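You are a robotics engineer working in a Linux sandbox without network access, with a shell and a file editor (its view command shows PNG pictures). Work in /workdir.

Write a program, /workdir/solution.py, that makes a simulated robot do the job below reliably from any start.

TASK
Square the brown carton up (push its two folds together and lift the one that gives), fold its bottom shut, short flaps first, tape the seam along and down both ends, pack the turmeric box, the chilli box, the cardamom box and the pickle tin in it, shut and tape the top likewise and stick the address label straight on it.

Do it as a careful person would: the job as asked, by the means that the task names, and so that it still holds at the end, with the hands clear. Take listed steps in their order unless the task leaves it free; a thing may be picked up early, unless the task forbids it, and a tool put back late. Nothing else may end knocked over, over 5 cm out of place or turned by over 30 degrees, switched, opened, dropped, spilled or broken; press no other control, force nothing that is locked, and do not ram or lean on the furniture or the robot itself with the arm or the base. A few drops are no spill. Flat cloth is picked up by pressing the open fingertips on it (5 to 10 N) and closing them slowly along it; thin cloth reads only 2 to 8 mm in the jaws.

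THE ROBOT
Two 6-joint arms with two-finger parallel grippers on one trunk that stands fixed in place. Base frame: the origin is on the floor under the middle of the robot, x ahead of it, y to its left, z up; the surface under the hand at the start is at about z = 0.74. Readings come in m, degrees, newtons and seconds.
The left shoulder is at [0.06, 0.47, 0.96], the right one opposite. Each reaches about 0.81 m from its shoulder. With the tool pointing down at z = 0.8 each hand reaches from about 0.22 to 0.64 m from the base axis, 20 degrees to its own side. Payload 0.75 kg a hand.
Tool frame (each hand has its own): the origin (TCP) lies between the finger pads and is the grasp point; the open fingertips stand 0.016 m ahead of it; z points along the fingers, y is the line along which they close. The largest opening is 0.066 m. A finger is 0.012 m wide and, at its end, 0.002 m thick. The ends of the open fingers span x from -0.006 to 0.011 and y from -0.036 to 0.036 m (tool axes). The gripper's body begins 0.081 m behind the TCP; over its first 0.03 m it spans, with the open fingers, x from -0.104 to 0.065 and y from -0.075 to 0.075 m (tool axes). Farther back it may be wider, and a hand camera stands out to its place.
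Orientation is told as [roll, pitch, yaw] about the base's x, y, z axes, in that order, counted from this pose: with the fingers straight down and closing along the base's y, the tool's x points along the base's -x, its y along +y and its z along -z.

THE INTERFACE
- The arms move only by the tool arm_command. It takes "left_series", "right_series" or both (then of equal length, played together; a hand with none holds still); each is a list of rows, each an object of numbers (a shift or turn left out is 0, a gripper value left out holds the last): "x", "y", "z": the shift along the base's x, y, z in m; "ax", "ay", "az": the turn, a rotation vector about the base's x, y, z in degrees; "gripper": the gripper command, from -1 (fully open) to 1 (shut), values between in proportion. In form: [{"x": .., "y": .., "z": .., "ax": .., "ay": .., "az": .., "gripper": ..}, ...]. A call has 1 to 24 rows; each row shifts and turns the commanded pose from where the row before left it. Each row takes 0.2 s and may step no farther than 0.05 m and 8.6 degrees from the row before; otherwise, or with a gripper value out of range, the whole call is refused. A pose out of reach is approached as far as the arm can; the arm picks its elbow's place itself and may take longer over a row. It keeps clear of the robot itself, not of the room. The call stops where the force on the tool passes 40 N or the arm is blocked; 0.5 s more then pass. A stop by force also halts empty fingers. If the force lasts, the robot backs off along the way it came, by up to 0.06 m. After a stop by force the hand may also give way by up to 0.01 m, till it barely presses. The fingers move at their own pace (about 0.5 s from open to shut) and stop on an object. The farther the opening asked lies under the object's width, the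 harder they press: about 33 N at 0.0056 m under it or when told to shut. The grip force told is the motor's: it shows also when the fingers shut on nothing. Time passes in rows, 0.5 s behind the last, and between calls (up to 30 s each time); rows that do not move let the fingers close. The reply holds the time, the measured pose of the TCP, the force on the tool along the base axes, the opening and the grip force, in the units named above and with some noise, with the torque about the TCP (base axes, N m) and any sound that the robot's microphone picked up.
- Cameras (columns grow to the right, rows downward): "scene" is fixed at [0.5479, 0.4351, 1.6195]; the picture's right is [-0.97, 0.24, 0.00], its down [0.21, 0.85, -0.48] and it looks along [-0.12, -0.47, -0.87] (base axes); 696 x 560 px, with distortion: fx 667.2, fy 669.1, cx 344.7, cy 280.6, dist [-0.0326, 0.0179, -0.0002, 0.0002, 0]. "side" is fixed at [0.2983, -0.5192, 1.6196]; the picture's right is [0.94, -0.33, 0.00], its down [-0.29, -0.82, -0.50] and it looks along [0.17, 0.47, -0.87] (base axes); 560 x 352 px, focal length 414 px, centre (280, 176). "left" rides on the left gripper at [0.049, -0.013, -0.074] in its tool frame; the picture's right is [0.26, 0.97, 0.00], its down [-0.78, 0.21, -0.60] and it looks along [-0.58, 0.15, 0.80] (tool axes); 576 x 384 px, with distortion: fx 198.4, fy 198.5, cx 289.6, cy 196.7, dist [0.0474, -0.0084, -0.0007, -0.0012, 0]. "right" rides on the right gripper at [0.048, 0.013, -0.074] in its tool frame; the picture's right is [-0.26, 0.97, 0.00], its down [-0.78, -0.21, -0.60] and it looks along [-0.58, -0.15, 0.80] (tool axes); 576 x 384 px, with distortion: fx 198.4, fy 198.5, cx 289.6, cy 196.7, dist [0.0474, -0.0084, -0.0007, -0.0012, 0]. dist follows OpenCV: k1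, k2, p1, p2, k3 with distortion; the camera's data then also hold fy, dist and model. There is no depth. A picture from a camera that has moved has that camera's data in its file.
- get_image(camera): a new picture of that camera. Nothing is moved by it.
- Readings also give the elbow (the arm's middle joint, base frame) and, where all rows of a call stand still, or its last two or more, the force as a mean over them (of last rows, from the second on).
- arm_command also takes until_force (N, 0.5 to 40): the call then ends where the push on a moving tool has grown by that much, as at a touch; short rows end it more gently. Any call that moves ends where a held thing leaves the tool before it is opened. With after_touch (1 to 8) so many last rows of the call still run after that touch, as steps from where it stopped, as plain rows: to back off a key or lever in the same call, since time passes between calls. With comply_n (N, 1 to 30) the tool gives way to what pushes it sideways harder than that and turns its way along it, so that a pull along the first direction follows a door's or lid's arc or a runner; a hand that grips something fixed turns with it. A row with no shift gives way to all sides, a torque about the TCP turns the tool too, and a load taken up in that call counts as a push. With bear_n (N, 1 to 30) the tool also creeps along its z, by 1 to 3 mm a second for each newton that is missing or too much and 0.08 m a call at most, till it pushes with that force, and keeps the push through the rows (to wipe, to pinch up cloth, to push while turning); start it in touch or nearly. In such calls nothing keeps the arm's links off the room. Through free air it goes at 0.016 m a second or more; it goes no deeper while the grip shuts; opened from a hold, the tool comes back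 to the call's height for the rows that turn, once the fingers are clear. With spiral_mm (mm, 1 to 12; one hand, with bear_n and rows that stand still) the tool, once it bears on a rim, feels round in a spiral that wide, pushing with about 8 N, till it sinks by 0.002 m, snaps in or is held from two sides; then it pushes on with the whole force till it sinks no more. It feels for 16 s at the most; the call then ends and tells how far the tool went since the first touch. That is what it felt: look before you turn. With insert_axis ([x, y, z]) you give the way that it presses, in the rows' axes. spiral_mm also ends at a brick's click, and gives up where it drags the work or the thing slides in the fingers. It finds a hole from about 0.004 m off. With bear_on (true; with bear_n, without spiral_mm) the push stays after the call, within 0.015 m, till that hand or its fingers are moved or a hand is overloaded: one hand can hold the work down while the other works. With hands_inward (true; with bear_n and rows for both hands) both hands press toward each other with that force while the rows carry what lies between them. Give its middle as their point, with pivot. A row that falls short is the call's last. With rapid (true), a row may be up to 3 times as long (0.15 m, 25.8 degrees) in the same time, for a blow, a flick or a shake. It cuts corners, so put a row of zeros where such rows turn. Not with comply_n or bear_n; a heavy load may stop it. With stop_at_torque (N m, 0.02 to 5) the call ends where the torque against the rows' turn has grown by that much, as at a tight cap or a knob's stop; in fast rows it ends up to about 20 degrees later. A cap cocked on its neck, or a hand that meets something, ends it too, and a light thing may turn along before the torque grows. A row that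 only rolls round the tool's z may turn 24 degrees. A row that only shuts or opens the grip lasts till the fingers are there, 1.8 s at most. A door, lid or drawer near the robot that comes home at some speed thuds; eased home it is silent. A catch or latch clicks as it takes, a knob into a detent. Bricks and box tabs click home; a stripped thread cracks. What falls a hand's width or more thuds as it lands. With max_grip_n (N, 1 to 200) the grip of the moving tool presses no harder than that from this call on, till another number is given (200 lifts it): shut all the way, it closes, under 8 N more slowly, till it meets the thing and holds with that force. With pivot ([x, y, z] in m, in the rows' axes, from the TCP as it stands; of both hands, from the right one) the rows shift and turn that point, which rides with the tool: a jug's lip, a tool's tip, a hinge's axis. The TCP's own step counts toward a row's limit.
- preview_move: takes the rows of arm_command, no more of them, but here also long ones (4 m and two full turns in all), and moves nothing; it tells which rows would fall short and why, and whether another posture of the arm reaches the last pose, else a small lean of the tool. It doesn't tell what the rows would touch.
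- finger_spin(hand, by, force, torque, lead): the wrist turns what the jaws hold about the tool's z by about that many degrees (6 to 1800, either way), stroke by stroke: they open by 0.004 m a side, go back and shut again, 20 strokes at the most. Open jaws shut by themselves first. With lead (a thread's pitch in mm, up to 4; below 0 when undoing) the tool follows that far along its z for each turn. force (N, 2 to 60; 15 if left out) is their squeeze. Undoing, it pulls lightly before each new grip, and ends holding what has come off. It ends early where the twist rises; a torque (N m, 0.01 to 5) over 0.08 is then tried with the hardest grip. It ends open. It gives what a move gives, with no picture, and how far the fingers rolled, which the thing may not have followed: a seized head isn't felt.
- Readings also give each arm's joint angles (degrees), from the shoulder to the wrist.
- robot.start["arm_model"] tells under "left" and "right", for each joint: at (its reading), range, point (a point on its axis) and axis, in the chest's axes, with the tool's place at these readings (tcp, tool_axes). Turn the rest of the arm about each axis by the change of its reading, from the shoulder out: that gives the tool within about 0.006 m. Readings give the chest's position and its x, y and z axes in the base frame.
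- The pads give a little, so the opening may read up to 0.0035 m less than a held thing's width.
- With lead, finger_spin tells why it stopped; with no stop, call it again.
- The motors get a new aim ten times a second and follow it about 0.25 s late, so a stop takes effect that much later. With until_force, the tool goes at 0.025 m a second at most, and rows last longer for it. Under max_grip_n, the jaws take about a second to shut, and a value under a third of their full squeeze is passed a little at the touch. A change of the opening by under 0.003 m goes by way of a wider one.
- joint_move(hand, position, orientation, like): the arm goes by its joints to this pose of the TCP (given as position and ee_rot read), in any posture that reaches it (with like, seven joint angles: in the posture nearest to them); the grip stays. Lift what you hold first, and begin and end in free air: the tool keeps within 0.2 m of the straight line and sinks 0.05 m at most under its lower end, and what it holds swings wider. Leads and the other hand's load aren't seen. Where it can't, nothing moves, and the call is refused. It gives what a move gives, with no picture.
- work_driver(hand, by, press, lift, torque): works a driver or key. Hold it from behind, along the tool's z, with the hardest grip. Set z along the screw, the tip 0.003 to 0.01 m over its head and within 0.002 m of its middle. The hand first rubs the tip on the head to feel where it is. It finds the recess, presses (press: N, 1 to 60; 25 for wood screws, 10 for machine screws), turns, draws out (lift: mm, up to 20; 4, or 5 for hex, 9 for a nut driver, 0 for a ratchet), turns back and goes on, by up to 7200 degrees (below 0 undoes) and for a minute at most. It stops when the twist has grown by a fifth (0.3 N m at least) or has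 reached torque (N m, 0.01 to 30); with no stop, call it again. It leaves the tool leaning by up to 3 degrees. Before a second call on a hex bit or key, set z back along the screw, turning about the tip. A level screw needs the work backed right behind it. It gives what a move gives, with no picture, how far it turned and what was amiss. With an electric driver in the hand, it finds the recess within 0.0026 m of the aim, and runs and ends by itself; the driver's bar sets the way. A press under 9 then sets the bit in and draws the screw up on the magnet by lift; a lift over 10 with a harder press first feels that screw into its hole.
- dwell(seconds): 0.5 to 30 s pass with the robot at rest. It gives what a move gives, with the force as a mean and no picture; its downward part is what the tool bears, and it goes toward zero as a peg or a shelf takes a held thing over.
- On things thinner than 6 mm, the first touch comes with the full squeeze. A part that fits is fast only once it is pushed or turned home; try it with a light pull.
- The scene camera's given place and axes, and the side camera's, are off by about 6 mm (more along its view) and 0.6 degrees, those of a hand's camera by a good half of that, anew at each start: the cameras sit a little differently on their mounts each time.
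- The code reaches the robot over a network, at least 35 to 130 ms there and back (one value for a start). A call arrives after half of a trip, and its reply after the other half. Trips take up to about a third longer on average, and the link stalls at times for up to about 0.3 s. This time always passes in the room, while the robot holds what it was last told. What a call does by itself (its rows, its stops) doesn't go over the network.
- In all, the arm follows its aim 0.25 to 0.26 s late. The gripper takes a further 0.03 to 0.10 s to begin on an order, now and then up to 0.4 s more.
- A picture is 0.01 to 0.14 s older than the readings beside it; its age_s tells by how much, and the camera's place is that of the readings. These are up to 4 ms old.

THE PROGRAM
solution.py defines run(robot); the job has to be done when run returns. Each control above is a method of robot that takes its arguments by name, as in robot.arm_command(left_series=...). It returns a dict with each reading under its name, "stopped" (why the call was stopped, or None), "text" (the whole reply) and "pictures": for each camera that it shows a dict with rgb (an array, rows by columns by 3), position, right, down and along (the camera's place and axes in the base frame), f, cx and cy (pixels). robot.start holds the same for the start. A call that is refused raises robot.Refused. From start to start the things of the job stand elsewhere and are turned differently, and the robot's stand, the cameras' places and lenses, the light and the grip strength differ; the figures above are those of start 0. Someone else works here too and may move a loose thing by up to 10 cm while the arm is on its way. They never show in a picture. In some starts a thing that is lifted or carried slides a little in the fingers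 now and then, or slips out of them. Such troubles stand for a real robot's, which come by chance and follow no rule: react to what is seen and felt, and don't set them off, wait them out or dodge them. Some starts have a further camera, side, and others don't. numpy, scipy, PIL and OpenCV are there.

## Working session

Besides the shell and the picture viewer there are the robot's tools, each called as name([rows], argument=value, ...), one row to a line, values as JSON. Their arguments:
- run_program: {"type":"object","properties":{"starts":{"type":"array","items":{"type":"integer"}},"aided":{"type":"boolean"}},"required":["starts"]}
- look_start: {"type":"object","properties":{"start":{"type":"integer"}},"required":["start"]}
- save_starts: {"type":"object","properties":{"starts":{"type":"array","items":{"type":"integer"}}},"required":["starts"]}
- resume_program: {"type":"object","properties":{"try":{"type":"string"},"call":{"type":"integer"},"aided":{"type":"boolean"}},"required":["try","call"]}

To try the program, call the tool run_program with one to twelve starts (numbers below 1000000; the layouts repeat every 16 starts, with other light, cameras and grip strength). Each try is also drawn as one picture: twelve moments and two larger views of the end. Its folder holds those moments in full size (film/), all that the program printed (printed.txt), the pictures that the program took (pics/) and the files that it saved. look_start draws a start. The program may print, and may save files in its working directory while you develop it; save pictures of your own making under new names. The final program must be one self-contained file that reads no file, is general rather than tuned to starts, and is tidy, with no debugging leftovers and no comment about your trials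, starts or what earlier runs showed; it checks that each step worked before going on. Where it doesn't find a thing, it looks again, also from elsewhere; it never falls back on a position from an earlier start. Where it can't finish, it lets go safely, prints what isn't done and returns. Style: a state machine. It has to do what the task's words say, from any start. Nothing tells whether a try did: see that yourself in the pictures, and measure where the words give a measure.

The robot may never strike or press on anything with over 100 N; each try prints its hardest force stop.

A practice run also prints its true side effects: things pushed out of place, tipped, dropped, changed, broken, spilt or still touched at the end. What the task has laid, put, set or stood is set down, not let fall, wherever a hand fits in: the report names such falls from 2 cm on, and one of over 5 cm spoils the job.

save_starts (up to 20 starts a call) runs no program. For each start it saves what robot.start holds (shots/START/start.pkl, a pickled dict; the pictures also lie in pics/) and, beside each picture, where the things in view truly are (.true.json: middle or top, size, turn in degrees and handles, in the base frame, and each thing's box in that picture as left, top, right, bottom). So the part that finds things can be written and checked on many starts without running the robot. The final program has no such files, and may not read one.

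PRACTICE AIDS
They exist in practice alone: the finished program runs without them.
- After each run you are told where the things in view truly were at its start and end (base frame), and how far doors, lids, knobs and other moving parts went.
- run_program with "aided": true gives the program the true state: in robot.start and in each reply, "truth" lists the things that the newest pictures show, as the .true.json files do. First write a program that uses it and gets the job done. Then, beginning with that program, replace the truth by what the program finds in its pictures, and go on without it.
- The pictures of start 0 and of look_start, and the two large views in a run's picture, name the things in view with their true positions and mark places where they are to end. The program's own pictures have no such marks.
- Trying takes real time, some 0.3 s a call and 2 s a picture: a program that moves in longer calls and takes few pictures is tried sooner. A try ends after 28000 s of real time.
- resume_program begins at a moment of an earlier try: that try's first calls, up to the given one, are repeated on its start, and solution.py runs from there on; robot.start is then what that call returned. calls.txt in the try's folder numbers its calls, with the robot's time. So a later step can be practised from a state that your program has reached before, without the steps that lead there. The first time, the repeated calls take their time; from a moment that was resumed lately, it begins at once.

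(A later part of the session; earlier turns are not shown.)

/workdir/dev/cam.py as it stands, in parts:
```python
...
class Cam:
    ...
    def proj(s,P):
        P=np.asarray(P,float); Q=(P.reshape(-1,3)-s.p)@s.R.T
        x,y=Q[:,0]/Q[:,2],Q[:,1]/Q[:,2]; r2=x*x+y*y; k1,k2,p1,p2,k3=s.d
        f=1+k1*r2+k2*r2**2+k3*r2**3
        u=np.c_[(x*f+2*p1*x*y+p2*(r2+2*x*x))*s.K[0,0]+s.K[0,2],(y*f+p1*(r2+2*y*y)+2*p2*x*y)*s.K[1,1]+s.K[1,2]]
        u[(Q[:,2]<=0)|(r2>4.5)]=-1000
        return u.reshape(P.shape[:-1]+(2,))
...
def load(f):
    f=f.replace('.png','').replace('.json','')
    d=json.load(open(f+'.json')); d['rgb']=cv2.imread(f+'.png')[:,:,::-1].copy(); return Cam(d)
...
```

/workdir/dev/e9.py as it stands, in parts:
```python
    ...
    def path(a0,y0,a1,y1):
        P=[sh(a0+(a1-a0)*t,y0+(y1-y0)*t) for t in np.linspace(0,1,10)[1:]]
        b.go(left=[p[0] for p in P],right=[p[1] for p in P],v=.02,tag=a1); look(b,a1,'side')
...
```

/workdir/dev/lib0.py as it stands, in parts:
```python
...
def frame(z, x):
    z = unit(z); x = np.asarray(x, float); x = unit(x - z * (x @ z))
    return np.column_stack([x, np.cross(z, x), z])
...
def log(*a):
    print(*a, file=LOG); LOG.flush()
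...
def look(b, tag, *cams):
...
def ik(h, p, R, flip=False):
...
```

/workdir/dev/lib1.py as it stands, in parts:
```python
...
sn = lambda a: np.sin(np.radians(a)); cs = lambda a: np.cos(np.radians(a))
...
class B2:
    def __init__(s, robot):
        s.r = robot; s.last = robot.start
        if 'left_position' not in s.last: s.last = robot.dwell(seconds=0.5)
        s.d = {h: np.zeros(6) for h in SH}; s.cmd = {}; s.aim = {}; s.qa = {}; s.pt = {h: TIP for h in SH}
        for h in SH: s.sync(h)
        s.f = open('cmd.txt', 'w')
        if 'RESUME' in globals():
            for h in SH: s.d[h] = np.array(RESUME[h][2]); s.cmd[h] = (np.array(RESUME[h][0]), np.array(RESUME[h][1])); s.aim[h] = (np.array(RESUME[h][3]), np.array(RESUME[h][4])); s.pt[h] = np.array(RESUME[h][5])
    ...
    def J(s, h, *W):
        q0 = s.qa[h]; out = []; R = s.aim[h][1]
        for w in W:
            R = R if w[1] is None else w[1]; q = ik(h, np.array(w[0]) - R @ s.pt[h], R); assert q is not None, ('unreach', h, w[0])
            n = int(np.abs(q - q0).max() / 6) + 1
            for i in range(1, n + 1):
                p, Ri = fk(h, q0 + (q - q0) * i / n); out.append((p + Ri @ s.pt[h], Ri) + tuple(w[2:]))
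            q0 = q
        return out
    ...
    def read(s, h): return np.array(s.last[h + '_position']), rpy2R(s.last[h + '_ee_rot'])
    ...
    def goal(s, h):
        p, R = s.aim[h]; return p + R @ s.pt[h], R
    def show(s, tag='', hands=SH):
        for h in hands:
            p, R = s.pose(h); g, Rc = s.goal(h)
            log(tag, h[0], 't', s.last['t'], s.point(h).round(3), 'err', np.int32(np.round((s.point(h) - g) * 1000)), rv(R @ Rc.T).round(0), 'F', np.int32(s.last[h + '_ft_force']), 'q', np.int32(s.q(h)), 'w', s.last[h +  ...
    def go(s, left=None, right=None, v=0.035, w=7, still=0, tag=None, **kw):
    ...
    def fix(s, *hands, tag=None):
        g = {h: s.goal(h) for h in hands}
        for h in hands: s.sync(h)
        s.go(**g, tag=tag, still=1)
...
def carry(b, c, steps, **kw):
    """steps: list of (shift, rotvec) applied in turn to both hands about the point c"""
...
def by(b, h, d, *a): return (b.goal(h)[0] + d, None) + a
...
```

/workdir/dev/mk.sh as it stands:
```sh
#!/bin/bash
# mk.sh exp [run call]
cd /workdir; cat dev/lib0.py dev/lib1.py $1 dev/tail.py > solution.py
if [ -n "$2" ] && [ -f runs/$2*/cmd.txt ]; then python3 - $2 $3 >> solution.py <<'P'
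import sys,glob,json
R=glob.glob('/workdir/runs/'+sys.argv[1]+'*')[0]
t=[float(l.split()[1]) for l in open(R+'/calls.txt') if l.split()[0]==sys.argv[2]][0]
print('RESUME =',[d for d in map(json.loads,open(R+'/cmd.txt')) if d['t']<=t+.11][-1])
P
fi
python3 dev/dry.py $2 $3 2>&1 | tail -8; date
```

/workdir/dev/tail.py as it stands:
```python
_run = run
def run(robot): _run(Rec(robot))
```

```bash
cd /workdir; cat dev/e14.py; ls runs; cat runs/022*/log.txt | tail -12; ls runs/022*/pics | grep png | tail -12; ls v
```

```text
def run(robot):
    b = B2(robot); Z=np.array([0,0,1.])
    psi=19; S=np.array([-sn(psi),cs(psi),0]); T=np.array([cs(psi),sn(psi),0])
    C=np.array([.331,-.104,.876])+.087*T+.047*Z
    P=lambda s,t,z: C+s*S+t*T+z*Z
    RL=lambda a: frame(-S*sn(a)-Z*cs(a),S-Z)
    RS=lambda a: frame(S*sn(a)-Z*cs(a),-S-Z)
    arc=lambda s,a,r,g=-1,o=0: P(s,o+g*(.089-r*sn(a)),.006+r*cs(a))
    b.go(right=[(arc(.06,a,.07),None) for a in (70,50,30)]+[(P(.04,-.06,.1),None,.01),(P(-.04,-.05,.1),RS(50))],v=.02)
    b.go(right=[(arc(-.04,a,.055),None) for a in (25,45,70,90)]+[(P(-.04,-.034,-.01),None)],v=.01,tag='press')
    b.go(left=[(P(.10,.04,.0),None),(P(.13,.04,.03),None),(P(.16,.04,.07),None,.066),(P(.16,.135,.075),RL(40)),(P(.04,.135,.075),None)],v=.02); look(b,'out','scene')
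    b.go(left=[(arc(.04,a,.07,1,.035),None) for a in (0,15,30,45)]+[(P(.04,.04,.04),None),(P(.04,0,.035),None)],v=.01,tag='k1'); look(b,'k1','scene')
    b.go(left=(P(.04,0,-.004),None),v=.01,tag='k2')
    b.go(right=by(b,'right',.1*Z-.08*S)); look(b,'end','scene')
    U=np.array([cs(10),sn(10),0]); G=np.array([.366,-.539,.769])+.048*U; Rg=frame(-Z,-U)
    b.pt['right']=np.zeros(3)
    b.go(right=[(G+.25*Z,Rg,.05),(G+.07*Z,None)]); b.fix('right'); b.go(right=(G-.004*Z,None),v=.012); b.go(right=(None,None,0),tag='grip'); look(b,'grip','right')
    b.go(right=(G+.12*Z,None),v=.012,still=3,tag='lift'); look(b,'lift','right','scene')
002_start0
003_start0
004_start0
004_start11
004_start3
005_start0
006_start0
007_start0
008_start0
009_start0
010_start0
011_start0
012_start0
013_start0
014_start0
015_start0
016_start0
017_start0
018_start0
019_start0
020_start0
021_start0
022_start0
023_start0
gripK r t 133.0 [ 0.509 -0.163  0.969] err [-13 -25 -13] [-18. -31.  40.] F [-12  -7  -4] q [ 25  46  36  21 103  57] w 0.0002  
K r t 135.8 [ 0.468 -0.189  0.944] err [ -7 -35  -6] [-37. -35.  -8.] F [0 0 2] q [ 28   6 124 120  21 -72] w 0.0002  
LOOK K  bw=92 fbf=0 ftf=0 lbf=122 ltf=0 lw=87 rbf=90 rtf=0 rw=87 | brown carton [0.327, -0.098, 0.885] yaw -70.0 tilt 90 
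gripF l t 141.4 [ 0.302 -0.021  0.964] err [ -1   4 -18] [2. 1. 0.] F [-4  5  0] q [ 59  14  97  20  30 -22] w 0.0001  
F l t 144.4 [ 0.365 -0.008  0.982] err [13  0 37] [-4. -5.  1.] F [-6  6 30] q [ 34  35  82  88  77 -45] w 0.0001  
LOOK F  bbf=-7 bw=91 fbf=-1 lbf=96 ltf=0 lw=88 rbf=90 rtf=0 rw=88 | brown carton [0.327, -0.067, 0.891] yaw -67.0 tilt 95 
LOOK Frel  bbf=-1 bw=92 fbf=-1 lbf=73 ltf=0 lw=87 rbf=90 rtf=0 rw=87 | brown carton [0.303, -0.051, 0.876] yaw -72.0 tilt 90 
sweep l t 155.0 [ 0.403 -0.044  0.954] err [ 2 -1  3] [-0.  0.  0.] F [ 1 -1 15] q [ 50  29  74  23  42 -29] w 0.0661  
LOOK sweep  bbf=-1 bw=91 fbf=2 ftf=0 lbf=73 lw=88 rbf=90 rtf=0 rw=88 | brown carton [0.368, -0.018, 0.876] yaw -87.0 tilt 90 
LOOK Krel  bbf=-1 bw=91 fbf=2 ftf=0 lbf=73 lw=88 rbf=90 rtf=0 rw=88 | brown carton [0.368, -0.018, 0.876] yaw -87.0 tilt 90 
k2 l t 158.9 [ 0.412 -0.046  0.957] err [11 -3 36] [-3. -2.  1.] F [ 1  2 34] q [ 49  29  76  25  38 -32] w 0.0661  
LOOK end  bbf=-1 bw=92 fbf=1 ftf=-7 lbf=73 lw=88 rbf=90 rtf=0 rw=88 | brown carton [0.378, -0.018, 0.876] yaw -87.0 tilt 90 
099_scene.png
105_scene.png
111_scene.png
115_scene.png
118_scene.png
121_scene.png
123_scene.png
a.png
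b.png
m0.png
m1.png
m2.png
m3.png
```

```bash
cd /workdir; tail -8 runs/021*/log.txt; ls runs/021*/pics | grep png | tail -5; ls runs/00[5-9]*/pics | grep png | tr '\n' ' '; python3 - <<'P'
import json
for t in json.load(open('shots/0/pics/000_side.true.json'))['things']+json.load(open('shots/0/pics/000_right.true.json'))['things']:
    if 'carton' not in t['name']: print(t)
P
```

```text
k1 l t 153.0 [ 0.422 -0.019  0.945] err [ 21  18 -13] [1. 1. 2.] F [17 -5  0] q [ 47  28  76  21  42 -28] w 0.0645  
LOOK k1  bbf=-1 bw=92 fbf=-34 ftf=1 lbf=72 lw=87 rbf=91 rtf=0 rw=87 | brown carton [0.397, -0.04, 0.877] yaw -73.0 tilt 88 
k2 l t 154.5 [ 0.387 -0.042  0.907] err [-13  -4 -12] [ 1.  2. -1.] F [ 0 -2  8] q [ 51  31  80  24  37 -31] w 0.0658  
LOOK end  bbf=-1 bw=90 fbf=-10 ftf=8 lbf=81 lw=89 rbf=90 rtf=0 rw=89 | brown carton [0.372, -0.041, 0.855] yaw -46.0 tilt 62 
grip r t 164.8 [ 0.411 -0.53   0.765] err [-2  0  0] [-0. -0.  0.] F [ 3 -2  5] q [ -8  24 118  -3  38 -16] w 0.0217  
LOOK grip  bbf=-1 bw=90 fbf=-10 ftf=8 lbf=81 lw=89 rbf=90 rw=89 | brown carton [0.372, -0.041, 0.855] yaw -47.0 tilt 62 | red tape gun [0.455, -0.507, 0.769] yaw 10.0 tilt 0 
lift r t 168.3 [ 0.411 -0.53   0.886] err [-3  1 -3] [0. 0. 0.] F [  0   0 -10] q [ -8   9 112  -3  60 -16] w 0.0217  
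LOOK lift  bbf=-1 bw=90 fbf=-10 ftf=8 lbf=81 lw=89 rbf=90 rw=89 | brown carton [0.372, -0.041, 0.855] yaw -47.0 tilt 62 | red tape gun [0.455, -0.506, 0.873] yaw 10.0 tilt 18 
118_scene.png
121_scene.png
127_right.png
129_right.png
130_scene.png
000_left.png 000_right.png 000_scene.png 000_side.png 005_left.png 006_right.png 008_scene.png 009_left.png 010_right.png 012_scene.png 014_scene.png 016_scene.png 018_scene.png 019_side.png 020_left.png 021_right.png 023_scene.png 024_side.png 000_left.png 000_right.png 000_scene.png 000_side.png 000_left.png 000_right.png 000_scene.png 000_side.png 000_left.png 000_right.png 000_scene.png 000_side.png 005_left.png 006_right.png 008_left.png 009_right.png 011_scene.png 013_scene.png 015_scene.png 017_scene.png 019_scene.png 020_side.png 021_left.png 022_right.png 024_scene.png 025_side.png 000_left.png 000_right.png 000_scene.png 000_side.png 006_left.png 007_right.png 009_scene.png 011_scene.png 013_scene.png 015_scene.png 017_scene.png 018_side.png 019_left.png 020_right.png 022_scene.png 023_side.png {'name': 'turmeric box', 'centre': [0.313, 0.108, 0.757], 'size': [0.09, 0.05, 0.034], 'yaw': -90.0, 'tilt': 0, 'foot_top_z': [0.74, 0.774], 'box': [190, 126, 211, 163]}
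{'name': 'chilli box', 'centre': [0.371, 0.229, 0.757], 'size': [0.09, 0.05, 0.034], 'yaw': -142.0, 'tilt': 0, 'foot_top_z': [0.74, 0.774]}
{'name': 'cardamom box', 'centre': [0.453, 0.101, 0.755], 'size': [0.075, 0.045, 0.03], 'yaw': 70.0, 'tilt': 0, 'foot_top_z': [0.74, 0.77], 'box': [246, 116, 264, 146]}
{'name': 'pickle tin', 'centre': [0.473, 0.26, 0.761], 'size': [0.056, 0.056, 0.042], 'yaw': 174.0, 'tilt': 0, 'foot_top_z': [0.74, 0.782], 'box': [234, 71, 252, 90]}
{'name': 'address label', 'centre': [0.566, 0.165, 0.815], 'size': [0.076, 0.114, 0.0], 'yaw': -90.0, 'tilt': 0, 'foot_top_z': [0.814, 0.816], 'box': [275, 70, 314, 100]}
{'name': 'label feeder', 'centre': [0.592, 0.165, 0.777], 'size': [0.12, 0.118, 0.075], 'yaw': -90.0, 'tilt': 0, 'foot_top_z': [0.74, 0.815], 'box': [272, 63, 327, 123]}
{'name': 'turmeric box', 'centre': [0.313, 0.108, 0.757], 'size': [0.09, 0.05, 0.034], 'yaw': -90.0, 'tilt': 0, 'foot_top_z': [0.74, 0.774], 'box': [381, 3, 477, 76]}
{'name': 'chilli box', 'centre': [0.371, 0.229, 0.757], 'size': [0.09, 0.05, 0.034], 'yaw': -142.0, 'tilt': 0, 'foot_top_z': [0.74, 0.774], 'box': [465, 22, 554, 109]}
{'name': 'cardamom box', 'centre': [0.453, 0.101, 0.755], 'size': [0.075, 0.045, 0.03], 'yaw': 70.0, 'tilt': 0, 'foot_top_z': [0.74, 0.77], 'box': [381, 127, 437, 144]}
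{'name': 'pickle tin', 'centre': [0.473, 0.26, 0.761], 'size': [0.056, 0.056, 0.042], 'yaw': 174.0, 'tilt': 0, 'foot_top_z': [0.74, 0.782], 'box': [477, 115, 541, 151]}
{'name': 'address label', 'centre': [0.566, 0.165, 0.815], 'size': [0.076, 0.114, 0.0], 'yaw': -90.0, 'tilt': 0, 'foot_top_z': [0.814, 0.816], 'box': [457, 226, 470, 231]}
{'name': 'label feeder', 'centre': [0.592, 0.165, 0.777], 'size': [0.12, 0.118, 0.075], 'yaw': -90.0, 'tilt': 0, 'foot_top_z': [0.74, 0.815], 'box': [463, 227, 480, 238]}
```

```bash
cd /workdir; cat dev/mont.py; python3 - <<'P'
import sys; sys.path.insert(0,'dev')
from cam import *
c=load('runs/021_start0/pics/130_scene.png'); u=c.proj([0.455,-0.506,0.873]).astype(int); print(u)
a=cv2.resize(c.rgb[max(0,u[1]-60):u[1]+70,u[0]-120:u[0]+120],None,fx=3,fy=3,interpolation=cv2.INTER_CUBIC)
b=cv2.imread('runs/021_start0/pics/129_right.png')[:,:,::-1]
import glob
outs=[]
for k in (0,3,5,9):
    for cam in ('scene','side'):
        try: c=load(f'shots/{k}/pics/000_{cam}.png')
        except: continue
        T=[t for t in json.load(open(f'shots/{k}/pics/000_{cam}.true.json'))['things'] if 'gun' in t['name']]
        print(k,cam,T)
c=load('shots/0/pics/000_scene.png'); u=c.proj([0.455,-0.506,0.769]).astype(int)
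g=cv2.resize(c.rgb[max(0,u[1]-60):u[1]+50,u[0]-100:u[0]+100],None,fx=3.3,fy=3.3,interpolation=cv2.INTER_CUBIC)
c=load('shots/0/pics/000_side.png'); u=c.proj([0.455,-0.506,0.769]).astype(int)
h=cv2.resize(c.rgb[max(0,u[1]-55):u[1]+55,u[0]-80:u[0]+80],None,fx=4,fy=4,interpolation=cv2.INTER_CUBIC)
M=np.zeros((830,1300,3),np.uint8)
for im,(y,x) in ((a,(0,0)),(b,(0,720)),(g,(390,0)),(h,(390,660))): M[y:y+im.shape[0],x:x+im.shape[1]]=im[:830-y,:1300-x]
cv2.imwrite('v/a.png',M[:,:,::-1])
P
```

```text
#!/usr/bin/env python3
"""mont.py out cols scale files...  (file[:x0,y0,x1,y1])"""
import sys,cv2,numpy as np,os
out,cols,sc=sys.argv[1],int(sys.argv[2]),float(sys.argv[3])
ims=[]
for f in sys.argv[4:]:
    crop=None
    if ':' in f: f,c=f.split(':'); crop=list(map(int,c.split(',')))
    im=cv2.imread(f)
    if crop: im=im[crop[1]:crop[3],crop[0]:crop[2]]
    im=cv2.resize(im,None,fx=sc,fy=sc,interpolation=cv2.INTER_CUBIC if sc>1 else cv2.INTER_AREA)
    g=float(os.environ.get('G',0.8))
    im=(255*(im/255.)**g).astype(np.uint8)
    cv2.putText(im,os.path.basename(f)[:-4],(4,14),0,0.5,(0,255,255),1)
    ims.append(im)
H=max(i.shape[0] for i in ims);W=max(i.shape[1] for i in ims)
rows=(len(ims)+cols-1)//cols
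M=np.zeros((rows*H,cols*W,3),np.uint8)
for k,i in enumerate(ims): M[k//cols*H:k//cols*H+i.shape[0],k%cols*W:k%cols*W+i.shape[1]]=i
cv2.imwrite(out,M); print(M.shape)
[264   5]
0 scene []
0 side []
3 scene []
3 side []
5 scene []
5 side []
9 scene []
9 side []
```

View /workdir/v/a.png

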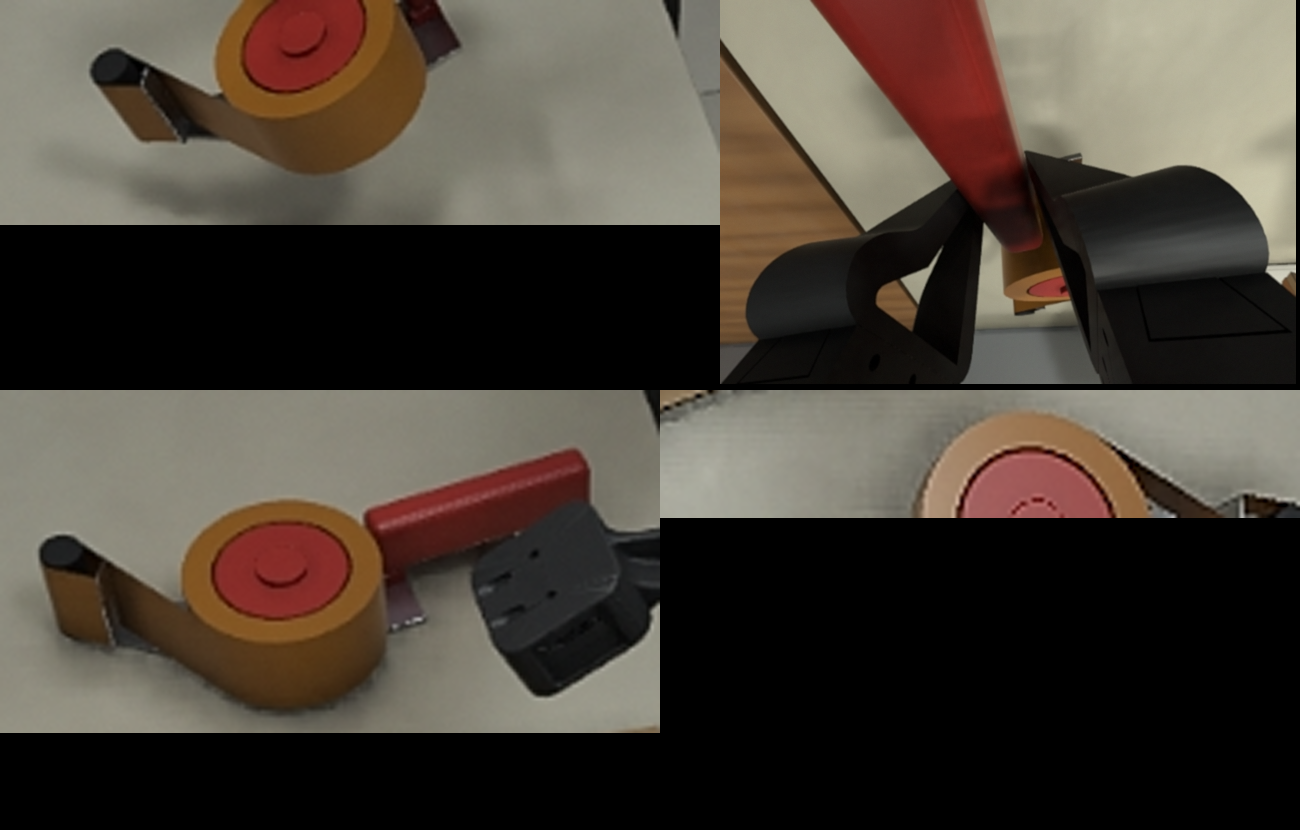

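```bash
cd /workdir; cat > dev/e16.py <<'E'
Z=np.array([0,0,1.])
def run(robot):
    b = B2(robot)
    (square if b.last['t']<5 else tape)(b)
def square(b):
    X=0.446; yA=0.035; yB=-0.205; yC=-0.375; z0=0.743
    RR=lambda a: frame([0,sn(a),-cs(a)],[0,-1,-1])
    RL=lambda a: frame([0,-sn(a),-cs(a)],[0,1,-1])
    b.go(left=[([.313,yA+0.012,0.86],RL(0),.05),([.313,yA+0.012,0.79],None)], right=[([X,yC-0.015,0.9],RR(18),.05),([X,yC-0.015,0.79],None)])
    b.fix('left','right')
    b.go(left=[([.313,yA+0.012,0.75],None),([.313,yA+0.2,0.75],None),([.313,yA+0.18,0.83],None),([X,yA+0.012,0.81],RL(5)),([X,yA+0.012,0.75],None),([X,yA+0.2,0.75],None),([X-.015,yA+0.006,0.77],RL(20))],v=.02)
    X-=.015
    b.go(left=([X,yA+0.006,0.742],None), right=([X,yC-0.012,0.745],None),v=.01,tag='down')
    b.go(right=([X,yC+0.018,0.746],None),v=.004); b.show('push')
    yB=-.196; r=.161
    def arc(a,r=r): return ([X,yB-r*cs(a),z0+r*sn(a)],RR(min(18+a*.8,70)))
    b.go(right=[arc(a) for a in (5,10,20,30)],v=.008,tag=30)
    b.go(left=([X,yA+0.006,0.745],RL(46)),right=arc(45),v=.008,tag=45)
    yB=-.203
    b.go(right=[arc(a,.158) for a in (60,75)],v=.01,tag=75)
    b.go(left=([X,yA+0.006,0.755],RL(53)),right=[arc(a,.158) for a in (90,)],v=.01,tag=90); look(b,90,'side')
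    b.go(right=arc(90,.145),v=.005); look(b,'90b','side')
    for be in (10,20,30,45):
        b.go(left=([X,yB+.244*cs(be),z0+.025+.244*sn(be)],RL(min(53+be*1.2,85))),right=(None,RR(min(70+be*.5,85))),v=.012,tag=be); look(b,be,'side')
    b.go(left=by(b,'left',[0,-.006,0]),right=by(b,'right',[0,.006,0]),tag='sq',still=2); look(b,'sq','side','scene')
    c=(b.goal('left')[0]+b.goal('right')[0])/2
    carry(b,c,[([.41-c[0],-.11-c[1],.97-c[2]],[0,0,0]),([0,0,0],[0,45,0])],tag='r45'); look(b,'r45','side')
    carry(b,[.41,-.11,.97],[([0,0,0],[0,45,0])],tag='r90'); look(b,'r90','side')
    carry(b,[.41,-.11,.97],[([0,0,.889-.97],[0,0,0])],v=.015,tag='down'); look(b,'down','side')
    for bes in ((40,30,20),(10,3)):
        W={'left':[],'right':[]}
        for be in bes:
            d=np.array([.025+.244*sn(be)-.145,.244*cs(be),0])/2
            W['left'].append((np.array([.41,-.11,.887])+d,None)); W['right'].append((np.array([.41,-.11,.887])-d,None))
        b.go(**W,v=.01,tag=be); look(b,be,'side')
    b.go(left=by(b,'left',[0,.03,0]),right=by(b,'right',[0,-.03,0]),v=.005); look(b,'rel','side','scene')
def tlook(b,tag,*cams):
    th=look(b,tag,*cams)
    for n in th:
        if 'tape' in n: log('   ',{k:v for k,v in th[n].items() if k!='box'})
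    return th
def tape(b):
    R=b.goal('right')[1]
    b.go(right=(None,None,.03)); b.go(right=by(b,'right',-.07*R[:,2]+.02*Z),v=.015); th=look(b,'Krel','scene')
    psi=th['brown carton']['yaw']+90; S=np.array([-sn(psi),cs(psi),0]); T=np.array([cs(psi),sn(psi),0])
    C=np.array(th['brown carton']['centre'])+.087*T+.047*Z
    if th['brown carton']['tilt']==0: psi=16; S=np.array([-sn(psi),cs(psi),0]); T=np.array([cs(psi),sn(psi),0]); C=np.array([.408,-.076,.923])
    P=lambda s,t,z: C+s*S+t*T+z*Z
    RL=lambda a: frame(-S*sn(a)-Z*cs(a),S-Z)
    RS=lambda a: frame(S*sn(a)-Z*cs(a),-S-Z)
    arc=lambda s,g,a,r,o=0: P(s,g*(.089-r*sn(a)-o),.006+r*cs(a))
    b.go(right=by(b,'right',.06*Z),left=by(b,'left',.04*Z))
    b.go(right=b.J('right',(P(-.04,.035,.11),RS(50),.066))); b.go(left=b.J('left',(P(.04,-.035,.11),RL(50),.066))); b.fix('left','right')
    A=(15,30,45,60,75,90)
    b.go(right=[(arc(-.04,1,a,.055,.034),None) for a in A],left=[(arc(.04,-1,a,.055,.034),None) for a in A],v=.01,tag='both'); look(b,'both','scene')
    b.go(right=(P(-.04,0,-.008),None)); b.go(left=[(P(.04,0,.02),None),(P(.085,0,.02),None),(P(.085,0,-.012),None)],v=.012,tag='hold')
    b.go(right=(P(-.08,0,.1),None)); th=look(b,'held','scene')
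    U=np.array([cs(10),sn(10),0]); V=np.cross(Z,U); G0=np.array([.366,-.539,.769]); G=G0+.048*U-.007*Z; Rg=frame(-Z*cs(13)+U*sn(13),-U)
    b.pt['right']=np.zeros(3)
    b.go(right=b.J('right',(G+.25*Z,Rg,.045))); b.go(right=(G+.07*Z,None)); b.fix('right'); b.go(right=(G,None),v=.012); b.go(right=(None,None,0),tag='grip')
    b.go(right=(G+.15*Z,None),v=.012,still=3,tag='lift'); tlook(b,'lift','right')
    M=np.column_stack([U,V,Z]).T@Rg; b.pt['right']=Rg.T@(G0+.236*U-.0325*V-G)
    def GR(f):
        u=-Z*cs(f)-S*sn(f); v=-S*cs(f)+Z*sn(f); return np.column_stack([u,v,np.cross(u,v)])@M
    b.go(right=by(b,'right',.1*Z)); b.go(right=b.J('right',(P(-.2,0,0),GR(-25)))); b.go(right=(P(-.16,0,-.03),None)); b.fix('right',tag='pre'); tlook(b,'pre','right','side','scene')
    b.go(right=(P(-.128,0,-.03),None),v=.005,still=2,tag='wall'); tlook(b,'wall','side')
    b.go(right=(P(-.128,0,.0),None),v=.005,still=2,tag='up'); tlook(b,'up','side')
    b.go(right=[(P(-.125,0,.01),GR(-15)),(P(-.11,0,.012),GR(-5))],v=.005,still=2,tag='edge'); tlook(b,'edge','side')
    b.go(right=(P(-.04,0,.012),GR(-10)),v=.008,still=2,tag='top'); tlook(b,'top','side')
    b.go(right=(P(.04,0,.012),GR(-10)),v=.008,still=2,tag='top2'); tlook(b,'top2','side','left')
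    b.go(left=[(P(.1,0,.03),None),(P(.3,.03,.03),None)]); tlook(b,'free','scene')
    b.go(right=(P(.11,0,.012),None),v=.008,still=2,tag='top3'); tlook(b,'top3','scene')
    b.go(right=[(P(.125,0,.015),None),(P(.19,0,.005),GR(-15))],v=.008,still=2,tag='past'); tlook(b,'past','scene')
    b.go(right=(P(.18,0,-.035),GR(-15)),v=.008,still=2,tag='cut'); tlook(b,'cut','scene')
    b.go(right=(P(.2,0,.03),GR(-15)),v=.008,still=2,tag='away'); tlook(b,'away','scene','side')
E
dev/mk.sh dev/e16.py; dev/mk.sh dev/e16.py 023 94; sed -i "s/if 'RESUME' in globals():/if 'RESUME' in globals() and s.last['t'] > 5:/" dev/lib1.py; dev/mk.sh dev/e16.py 023 94
```

```text
 dry ok
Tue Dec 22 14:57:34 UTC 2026
   LIMIT/JUMP right [  22.   -9.  134. -179.   23.   25.]
   LIMIT/JUMP right [  22.  -10.  134. -179.   22.   25.]
   LIMIT/JUMP right [  22.  -10.  133. -179.   21.   25.]
   LIMIT/JUMP right [  22.  -11.  133. -179.   20.   24.]
   LIMIT/JUMP right [  22.  -11.  132. -179.   19.   24.]
   LIMIT/JUMP right [  22.  -12.  132. -179.   18.   24.]
   LIMIT/JUMP right [  22.  -12.  131. -179.   17.   24.]
 dry ok
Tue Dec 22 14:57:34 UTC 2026
   LIMIT/JUMP right [  22.   -9.  134. -179.   23.   25.]
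   LIMIT/JUMP right [  22.  -10.  134. -179.   22.   25.]
   LIMIT/JUMP right [  22.  -10.  133. -179.   21.   25.]
   LIMIT/JUMP right [  22.  -11.  133. -179.   20.   24.]
   LIMIT/JUMP right [  22.  -11.  132. -179.   19.   24.]
   LIMIT/JUMP right [  22.  -12.  132. -179.   18.   24.]
   LIMIT/JUMP right [  22.  -12.  131. -179.   17.   24.]
 dry ok
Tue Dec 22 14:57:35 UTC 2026
```

```bash
cd /workdir; python3 - <<'P'
s=open('dev/lib1.py').read()
s=s.replace("assert q is not None, ('unreach', h, w[0])\n","assert q is not None, ('unreach', h, w[0])\n            q = min((q, ik(h, np.array(w[0]) - R @ s.pt[h], R, True)), key=lambda q: np.abs(q - q0).sum())\n")
open('dev/lib1.py','w').write(s)
P
dev/mk.sh dev/e16.py 023 94; grep -E "^(pre|wall|top|past|cut|lift)" /tmp/log.txt | cut -c1-150
```

```text
   LIMIT/JUMP right [  28.  -13.  128. -149.   14.  -10.]
 dry ok
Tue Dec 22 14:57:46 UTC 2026
lift r t 154.5 [ 0.421 -0.531  0.927] err [ 8  0 15] [-1. -2.  0.] F [1 0 2] q [-11  -1 118   3  50 -22] w 0.0  [('arm_model', {'left': {'at': [50.96,
pre r t 154.5 [ 0.454 -0.229  0.906] err [ 2  0 13] [ 0. -2. -0.] F [1 0 2] q [  15  -10  133  -19  -22 -137] w 0.0  [('arm_model', {'left': {'at': [5
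wall r t 154.5 [ 0.448 -0.198  0.9  ] err [5 1 7] [ 0. -1. -0.] F [1 0 2] q [  23   -8  132   -2  -20 -152] w 0.0  [('arm_model', {'left': {'at': [50.
top r t 154.5 [ 0.424 -0.112  0.941] err [5 3 6] [ 0. -1.  0.] F [1 0 2] q [  50   -5  115 -103   33  -57] w 0.0  [('arm_model', {'left': {'at': [50.9
top2 r t 154.5 [ 0.402 -0.036  0.94 ] err [5 2 5] [-0. -1.  0.] F [1 0 2] q [ 61   3 104 -96  43 -62] w 0.0  [('arm_model', {'left': {'at': [50.96, 11
top3 r t 154.5 [0.382 0.031 0.939] err [4 2 4] [-0. -1.  0.] F [1 0 2] q [ 68  12  92 -91  50 -66] w 0.0  [('arm_model', {'left': {'at': [50.96, 11.72
past r t 154.5 [0.359 0.109 0.932] err [4 2 4] [ 0. -1. -0.] F [1 0 2] q [ 73  22  80 -89  54 -63] w 0.0  [('arm_model', {'left': {'at': [50.96, 11.72
cut r t 154.5 [0.363 0.093 0.885] err [ 4 -4 -3] [-1. -1. -0.] F [1 0 2] q [ 72  23  87 -95  53 -53] w 0.0  [('arm_model', {'left': {'at': [50.96, 11.
```

```bash
cd /workdir; sed -i "s/GR(-5))\],v=.005,still=2/GR(-5))],v=.005,w=1,still=2/" dev/e16.py; dev/mk.sh dev/e16.py 023 94; grep -E "^(up|edge|top|.*LIM)" /tmp/log.txt | cut -c1-120
```

```text
   LIMIT/JUMP right [ 27. -13. 129.  25. -14. 177.]
   LIMIT/JUMP right [ 27. -13. 128.  30. -14. 172.]
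 dry ok
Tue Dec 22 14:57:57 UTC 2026
up r t 154.5 [ 0.449 -0.198  0.942] err [ 6  2 19] [ 1. -2. -0.] F [1 0 2] q [  23  -13  129   -1  -14 -152] w 0.0  [('a
   LIMIT/JUMP right [ 27. -13. 129.  25. -14. 177.]
   LIMIT/JUMP right [ 27. -13. 128.  30. -14. 172.]
edge r t 154.5 [ 0.444 -0.18   0.941] err [6 2 6] [ 0. -1.  0.] F [1 0 2] q [ 42 -10 119  73 -21 118] w 0.0  [('arm_mode
top r t 154.5 [ 0.424 -0.112  0.941] err [5 3 6] [ 0. -1.  0.] F [1 0 2] q [ 50  -5 115  76 -28 122] w 0.0  [('arm_model
top2 r t 154.5 [ 0.402 -0.036  0.94 ] err [5 2 5] [-0. -1.  0.] F [1 0 2] q [ 61   3 104  83 -38 117] w 0.0  [('arm_mode
top3 r t 154.5 [0.382 0.032 0.939] err [4 2 4] [-0. -1.  0.] F [1 0 2] q [ 68  12  92  88 -45 113] w 0.0  [('arm_model',
```

run_program(starts=[0], aided=true)

```text
start 0: the program ran to its end; ended at 52 s after 38 calls; force stops 0; side effects: none; picture: runs/024_start0/film.png
truly, at the start (base frame, m): brown carton middle [0.446, -0.085, 0.742], turned -90.0 degrees; turmeric box middle [0.313, 0.108, 0.757], turned -90.0 degrees; brown carton inside top [0.401, -0.085, 0.828], turned -90.0 degrees; chilli box middle [0.371, 0.229, 0.757], turned -142.0 degrees; cardamom box middle [0.453, 0.101, 0.755], turned 70.0 degrees; pickle tin middle [0.473, 0.26, 0.761], turned 174.0 degrees; address label middle [0.566, 0.165, 0.815], turned -90.0 degrees; brown carton left bottom flap middle [0.356, -0.05, 0.749], turned to 0.0 degrees (shut 90.0, open 0.0); brown carton front bottom flap middle [0.352, -0.085, 0.742], turned to 0.0 degrees (shut 90.0, open 0.0); brown carton left wall middle [0.446, -0.05, 0.749], turned to 2.0 degrees (shut 90.0, open 0.0); brown carton back bottom flap middle [0.352, -0.255, 0.752], turned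 to 0.0 degrees (shut 90.0, open 0.0); brown carton back wall middle [0.446, -0.255, 0.752], turned to 178.0 degrees (shut 90.0, open 0.0); brown carton left top flap middle [0.536, -0.05, 0.749], turned to 0.0 degrees (shut 90.0, open 0.0); brown carton front top flap middle [0.54, -0.085, 0.742], turned to 0.0 degrees (shut 90.0, open 0.0); brown carton back top flap middle [0.54, -0.255, 0.752], turned to 0.0 degrees (shut 90.0, open 0.0); label feeder middle [0.592, 0.165, 0.777], turned -90.0 degrees
truly, at the end (base frame, m): brown carton middle [0.408, -0.037, 0.876], turned -130.0 degrees; turmeric box middle [0.293, 0.259, 0.757], turned -55.0 degrees; brown carton inside top [0.474, -0.093, 0.921], turned -130.0 degrees; chilli box middle [0.378, 0.263, 0.757], turned -141.0 degrees; cardamom box middle [0.445, 0.233, 0.755], turned 69.0 degrees; pickle tin middle [0.483, 0.313, 0.761], turned 154.0 degrees; address label middle [0.566, 0.165, 0.815], turned -90.0 degrees; brown carton right wall middle [0.4, -0.181, 0.876], turned to 94.3 degrees (shut 90.0, open 0.0); brown carton front bottom flap middle [0.409, -0.037, 0.97], turned to 1.1 degrees (shut 90.0, open 0.0); brown carton right bottom flap middle [0.399, -0.181, 0.966], turned to 0.0 degrees (shut 90.0, open 0.0); brown carton front top flap middle [0.409, -0.037, 0.783], turned to 0.6 degrees (shut 90.0, open 0.0); brown carton right top flap middle [0.399, -0.181, 0.787], turned to -0.0 degrees (shut 90.0, open 0.0); brown carton back wall middle [0.549, -0.139, 0.876], turned to 85.7 degrees (shut 90.0, open 0.0); brown carton back bottom flap middle [0.549, -0.139, 0.97], turned to 0.0 degrees (shut 90.0, open 0.0); brown carton back top flap middle [0.548, -0.139, 0.783], turned to 0.2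 degrees (shut 90.0, open 0.0); brown carton left wall middle [0.557, 0.005, 0.876], turned to 94.3 degrees (shut 90.0, open 0.0)
truly, parts that move: brown carton left bottom flap turns from 90 (shut) to 0 (open) degrees: 0 at the start, 0 to 0.8 on the way, 0.8 at the end; brown carton front bottom flap turns from 90 (shut) to 0 (open) degrees: 0 at the start, 0 to 1.3 on the way, 1.1 at the end; brown carton left wall turns from 90 (shut) to 0 (open) degrees: 2 at the start, 2 to 135 on the way, 94.3 at the end; brown carton back bottom flap turns from 90 (shut) to 0 (open) degrees: 0 at the start, 0 to 0 on the way, 0 at the end; brown carton back wall turns from 90 (shut) to 0 (open) degrees: 178 at the start, 45 to 178 on the way, 85.7 at the end; brown carton left top flap turns from 90 (shut) to 0 (open) degrees: 0 at the start, 0 to 0 on the way, 0 at the end; brown carton front top flap turns from 90 (shut) to 0 (open) degrees: 0 at the start, 0 to 0.6 on the way, 0.6 at the end; brown carton back top flap turns from 90 (shut) to 0 (open) degrees: 0 at the start, 0 to 0.2 on the way, 0.2 at the end
```

resume_program(try="023_start0", call=94, aided=true)

```text
start 0: the program ran to its end; ended at 221 s after 51 calls; force stops 0; side effects: pa gun is still touched; picture: runs/025_start0/film.png
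truly, at the start (base frame, m): brown carton middle [0.446, -0.085, 0.742], turned -90.0 degrees; turmeric box middle [0.313, 0.108, 0.757], turned -90.0 degrees; brown carton inside top [0.401, -0.085, 0.828], turned -90.0 degrees; chilli box middle [0.371, 0.229, 0.757], turned -142.0 degrees; cardamom box middle [0.453, 0.101, 0.755], turned 70.0 degrees; pickle tin middle [0.473, 0.26, 0.761], turned 174.0 degrees; address label middle [0.566, 0.165, 0.815], turned -90.0 degrees; brown carton left bottom flap middle [0.356, -0.05, 0.749], turned to 0.0 degrees (shut 90.0, open 0.0); brown carton front bottom flap middle [0.352, -0.085, 0.742], turned to 0.0 degrees (shut 90.0, open 0.0); brown carton left wall middle [0.446, -0.05, 0.749], turned to 2.0 degrees (shut 90.0, open 0.0); brown carton back bottom flap middle [0.352, -0.255, 0.752], turned to 0.0 degrees (shut 90.0, open 0.0); brown carton back wall middle [0.446, -0.255, 0.752], turned to 178.0 degrees (shut 90.0, open 0.0); brown carton left top flap middle [0.536, -0.05, 0.749], turned to 0.0 degrees (shut 90.0, open 0.0); brown carton front top flap middle [0.54, -0.085, 0.742], turned to 0.0 degrees (shut 90.0, open 0.0); brown carton back top flap middle [0.54, -0.255, 0.752], turned to 0.0 degrees (shut 90.0, open 0.0); label feeder middle [0.592, 0.165, 0.777], turned -90.0 degrees
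truly, at the end (base frame, m): brown carton middle [0.309, -0.08, 0.876], turned -105.0 degrees; turmeric box middle [0.294, 0.26, 0.757], turned -56.0 degrees; brown carton inside top [0.392, -0.102, 0.921], turned -105.0 degrees; chilli box middle [0.38, 0.263, 0.757], turned -139.0 degrees; cardamom box middle [0.448, 0.252, 0.755], turned 71.0 degrees; pickle tin middle [0.483, 0.314, 0.761], turned 155.0 degrees; address label middle [0.573, 0.188, 0.815], turned -127.0 degrees; red tape gun middle [0.458, -0.275, 1.048], turned 61.0 degrees; brown carton back bottom flap middle [0.451, -0.119, 0.961], turned to 37.6 degrees (shut 90.0, open 0.0); brown carton right bottom flap middle [0.372, -0.179, 0.923], turned to 90.9 degrees (shut 90.0, open 0.0); brown carton left wall middle [0.424, 0.015, 0.876], turned to 89.5 degrees (shut 90.0, open 0.0); brown carton right wall middle [0.361, -0.221, 0.876], turned to 89.5 degrees (shut 90.0, open 0.0); brown carton left bottom flap middle [0.412, -0.027, 0.926], turned to 86.6 degrees (shut 90.0, open 0.0); brown carton front bottom flap middle [0.333, -0.086, 0.962], turned to 35.9 degrees (shut 90.0, open 0.0); brown carton back wall middle [0.476, -0.126, 0.876], turned to 90.5 degrees (shut 90.0, open 0.0); brown carton left top flap middle [0.424, 0.015, 0.787], turned to -0.5 degrees (shut 90.0, open 0.0)
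truly, parts that move: brown carton left bottom flap turns from 90 (shut) to 0 (open) degrees: 0 at the start, 0 to 118.2 on the way, 86.6 at the end; brown carton front bottom flap turns from 90 (shut) to 0 (open) degrees: 0 at the start, 0 to 64.6 on the way, 35.9 at the end; brown carton left wall turns from 90 (shut) to 0 (open) degrees: 2 at the start, 2 to 91.7 on the way, 89.5 at the end; brown carton back bottom flap turns from 90 (shut) to 0 (open) degrees: 0 at the start, -0.5 to 74.4 on the way, 37.6 at the end; brown carton back wall turns from 90 (shut) to 0 (open) degrees: 178 at the start, 88.3 to 178 on the way, 90.5 at the end; brown carton left top flap turns from 90 (shut) to 0 (open) degrees: 0 at the start, -0.5 to 0 on the way, -0.5 at the end; brown carton front top flap turns from 90 (shut) to 0 (open) degrees: 0 at the start, -6.4 to 0.8 on the way, -6.4 at the end; brown carton back top flap turns from 90 (shut) to 0 (open) degrees: 0 at the start, -0.2 to 2.9 on the way, 2.9 at the end
```

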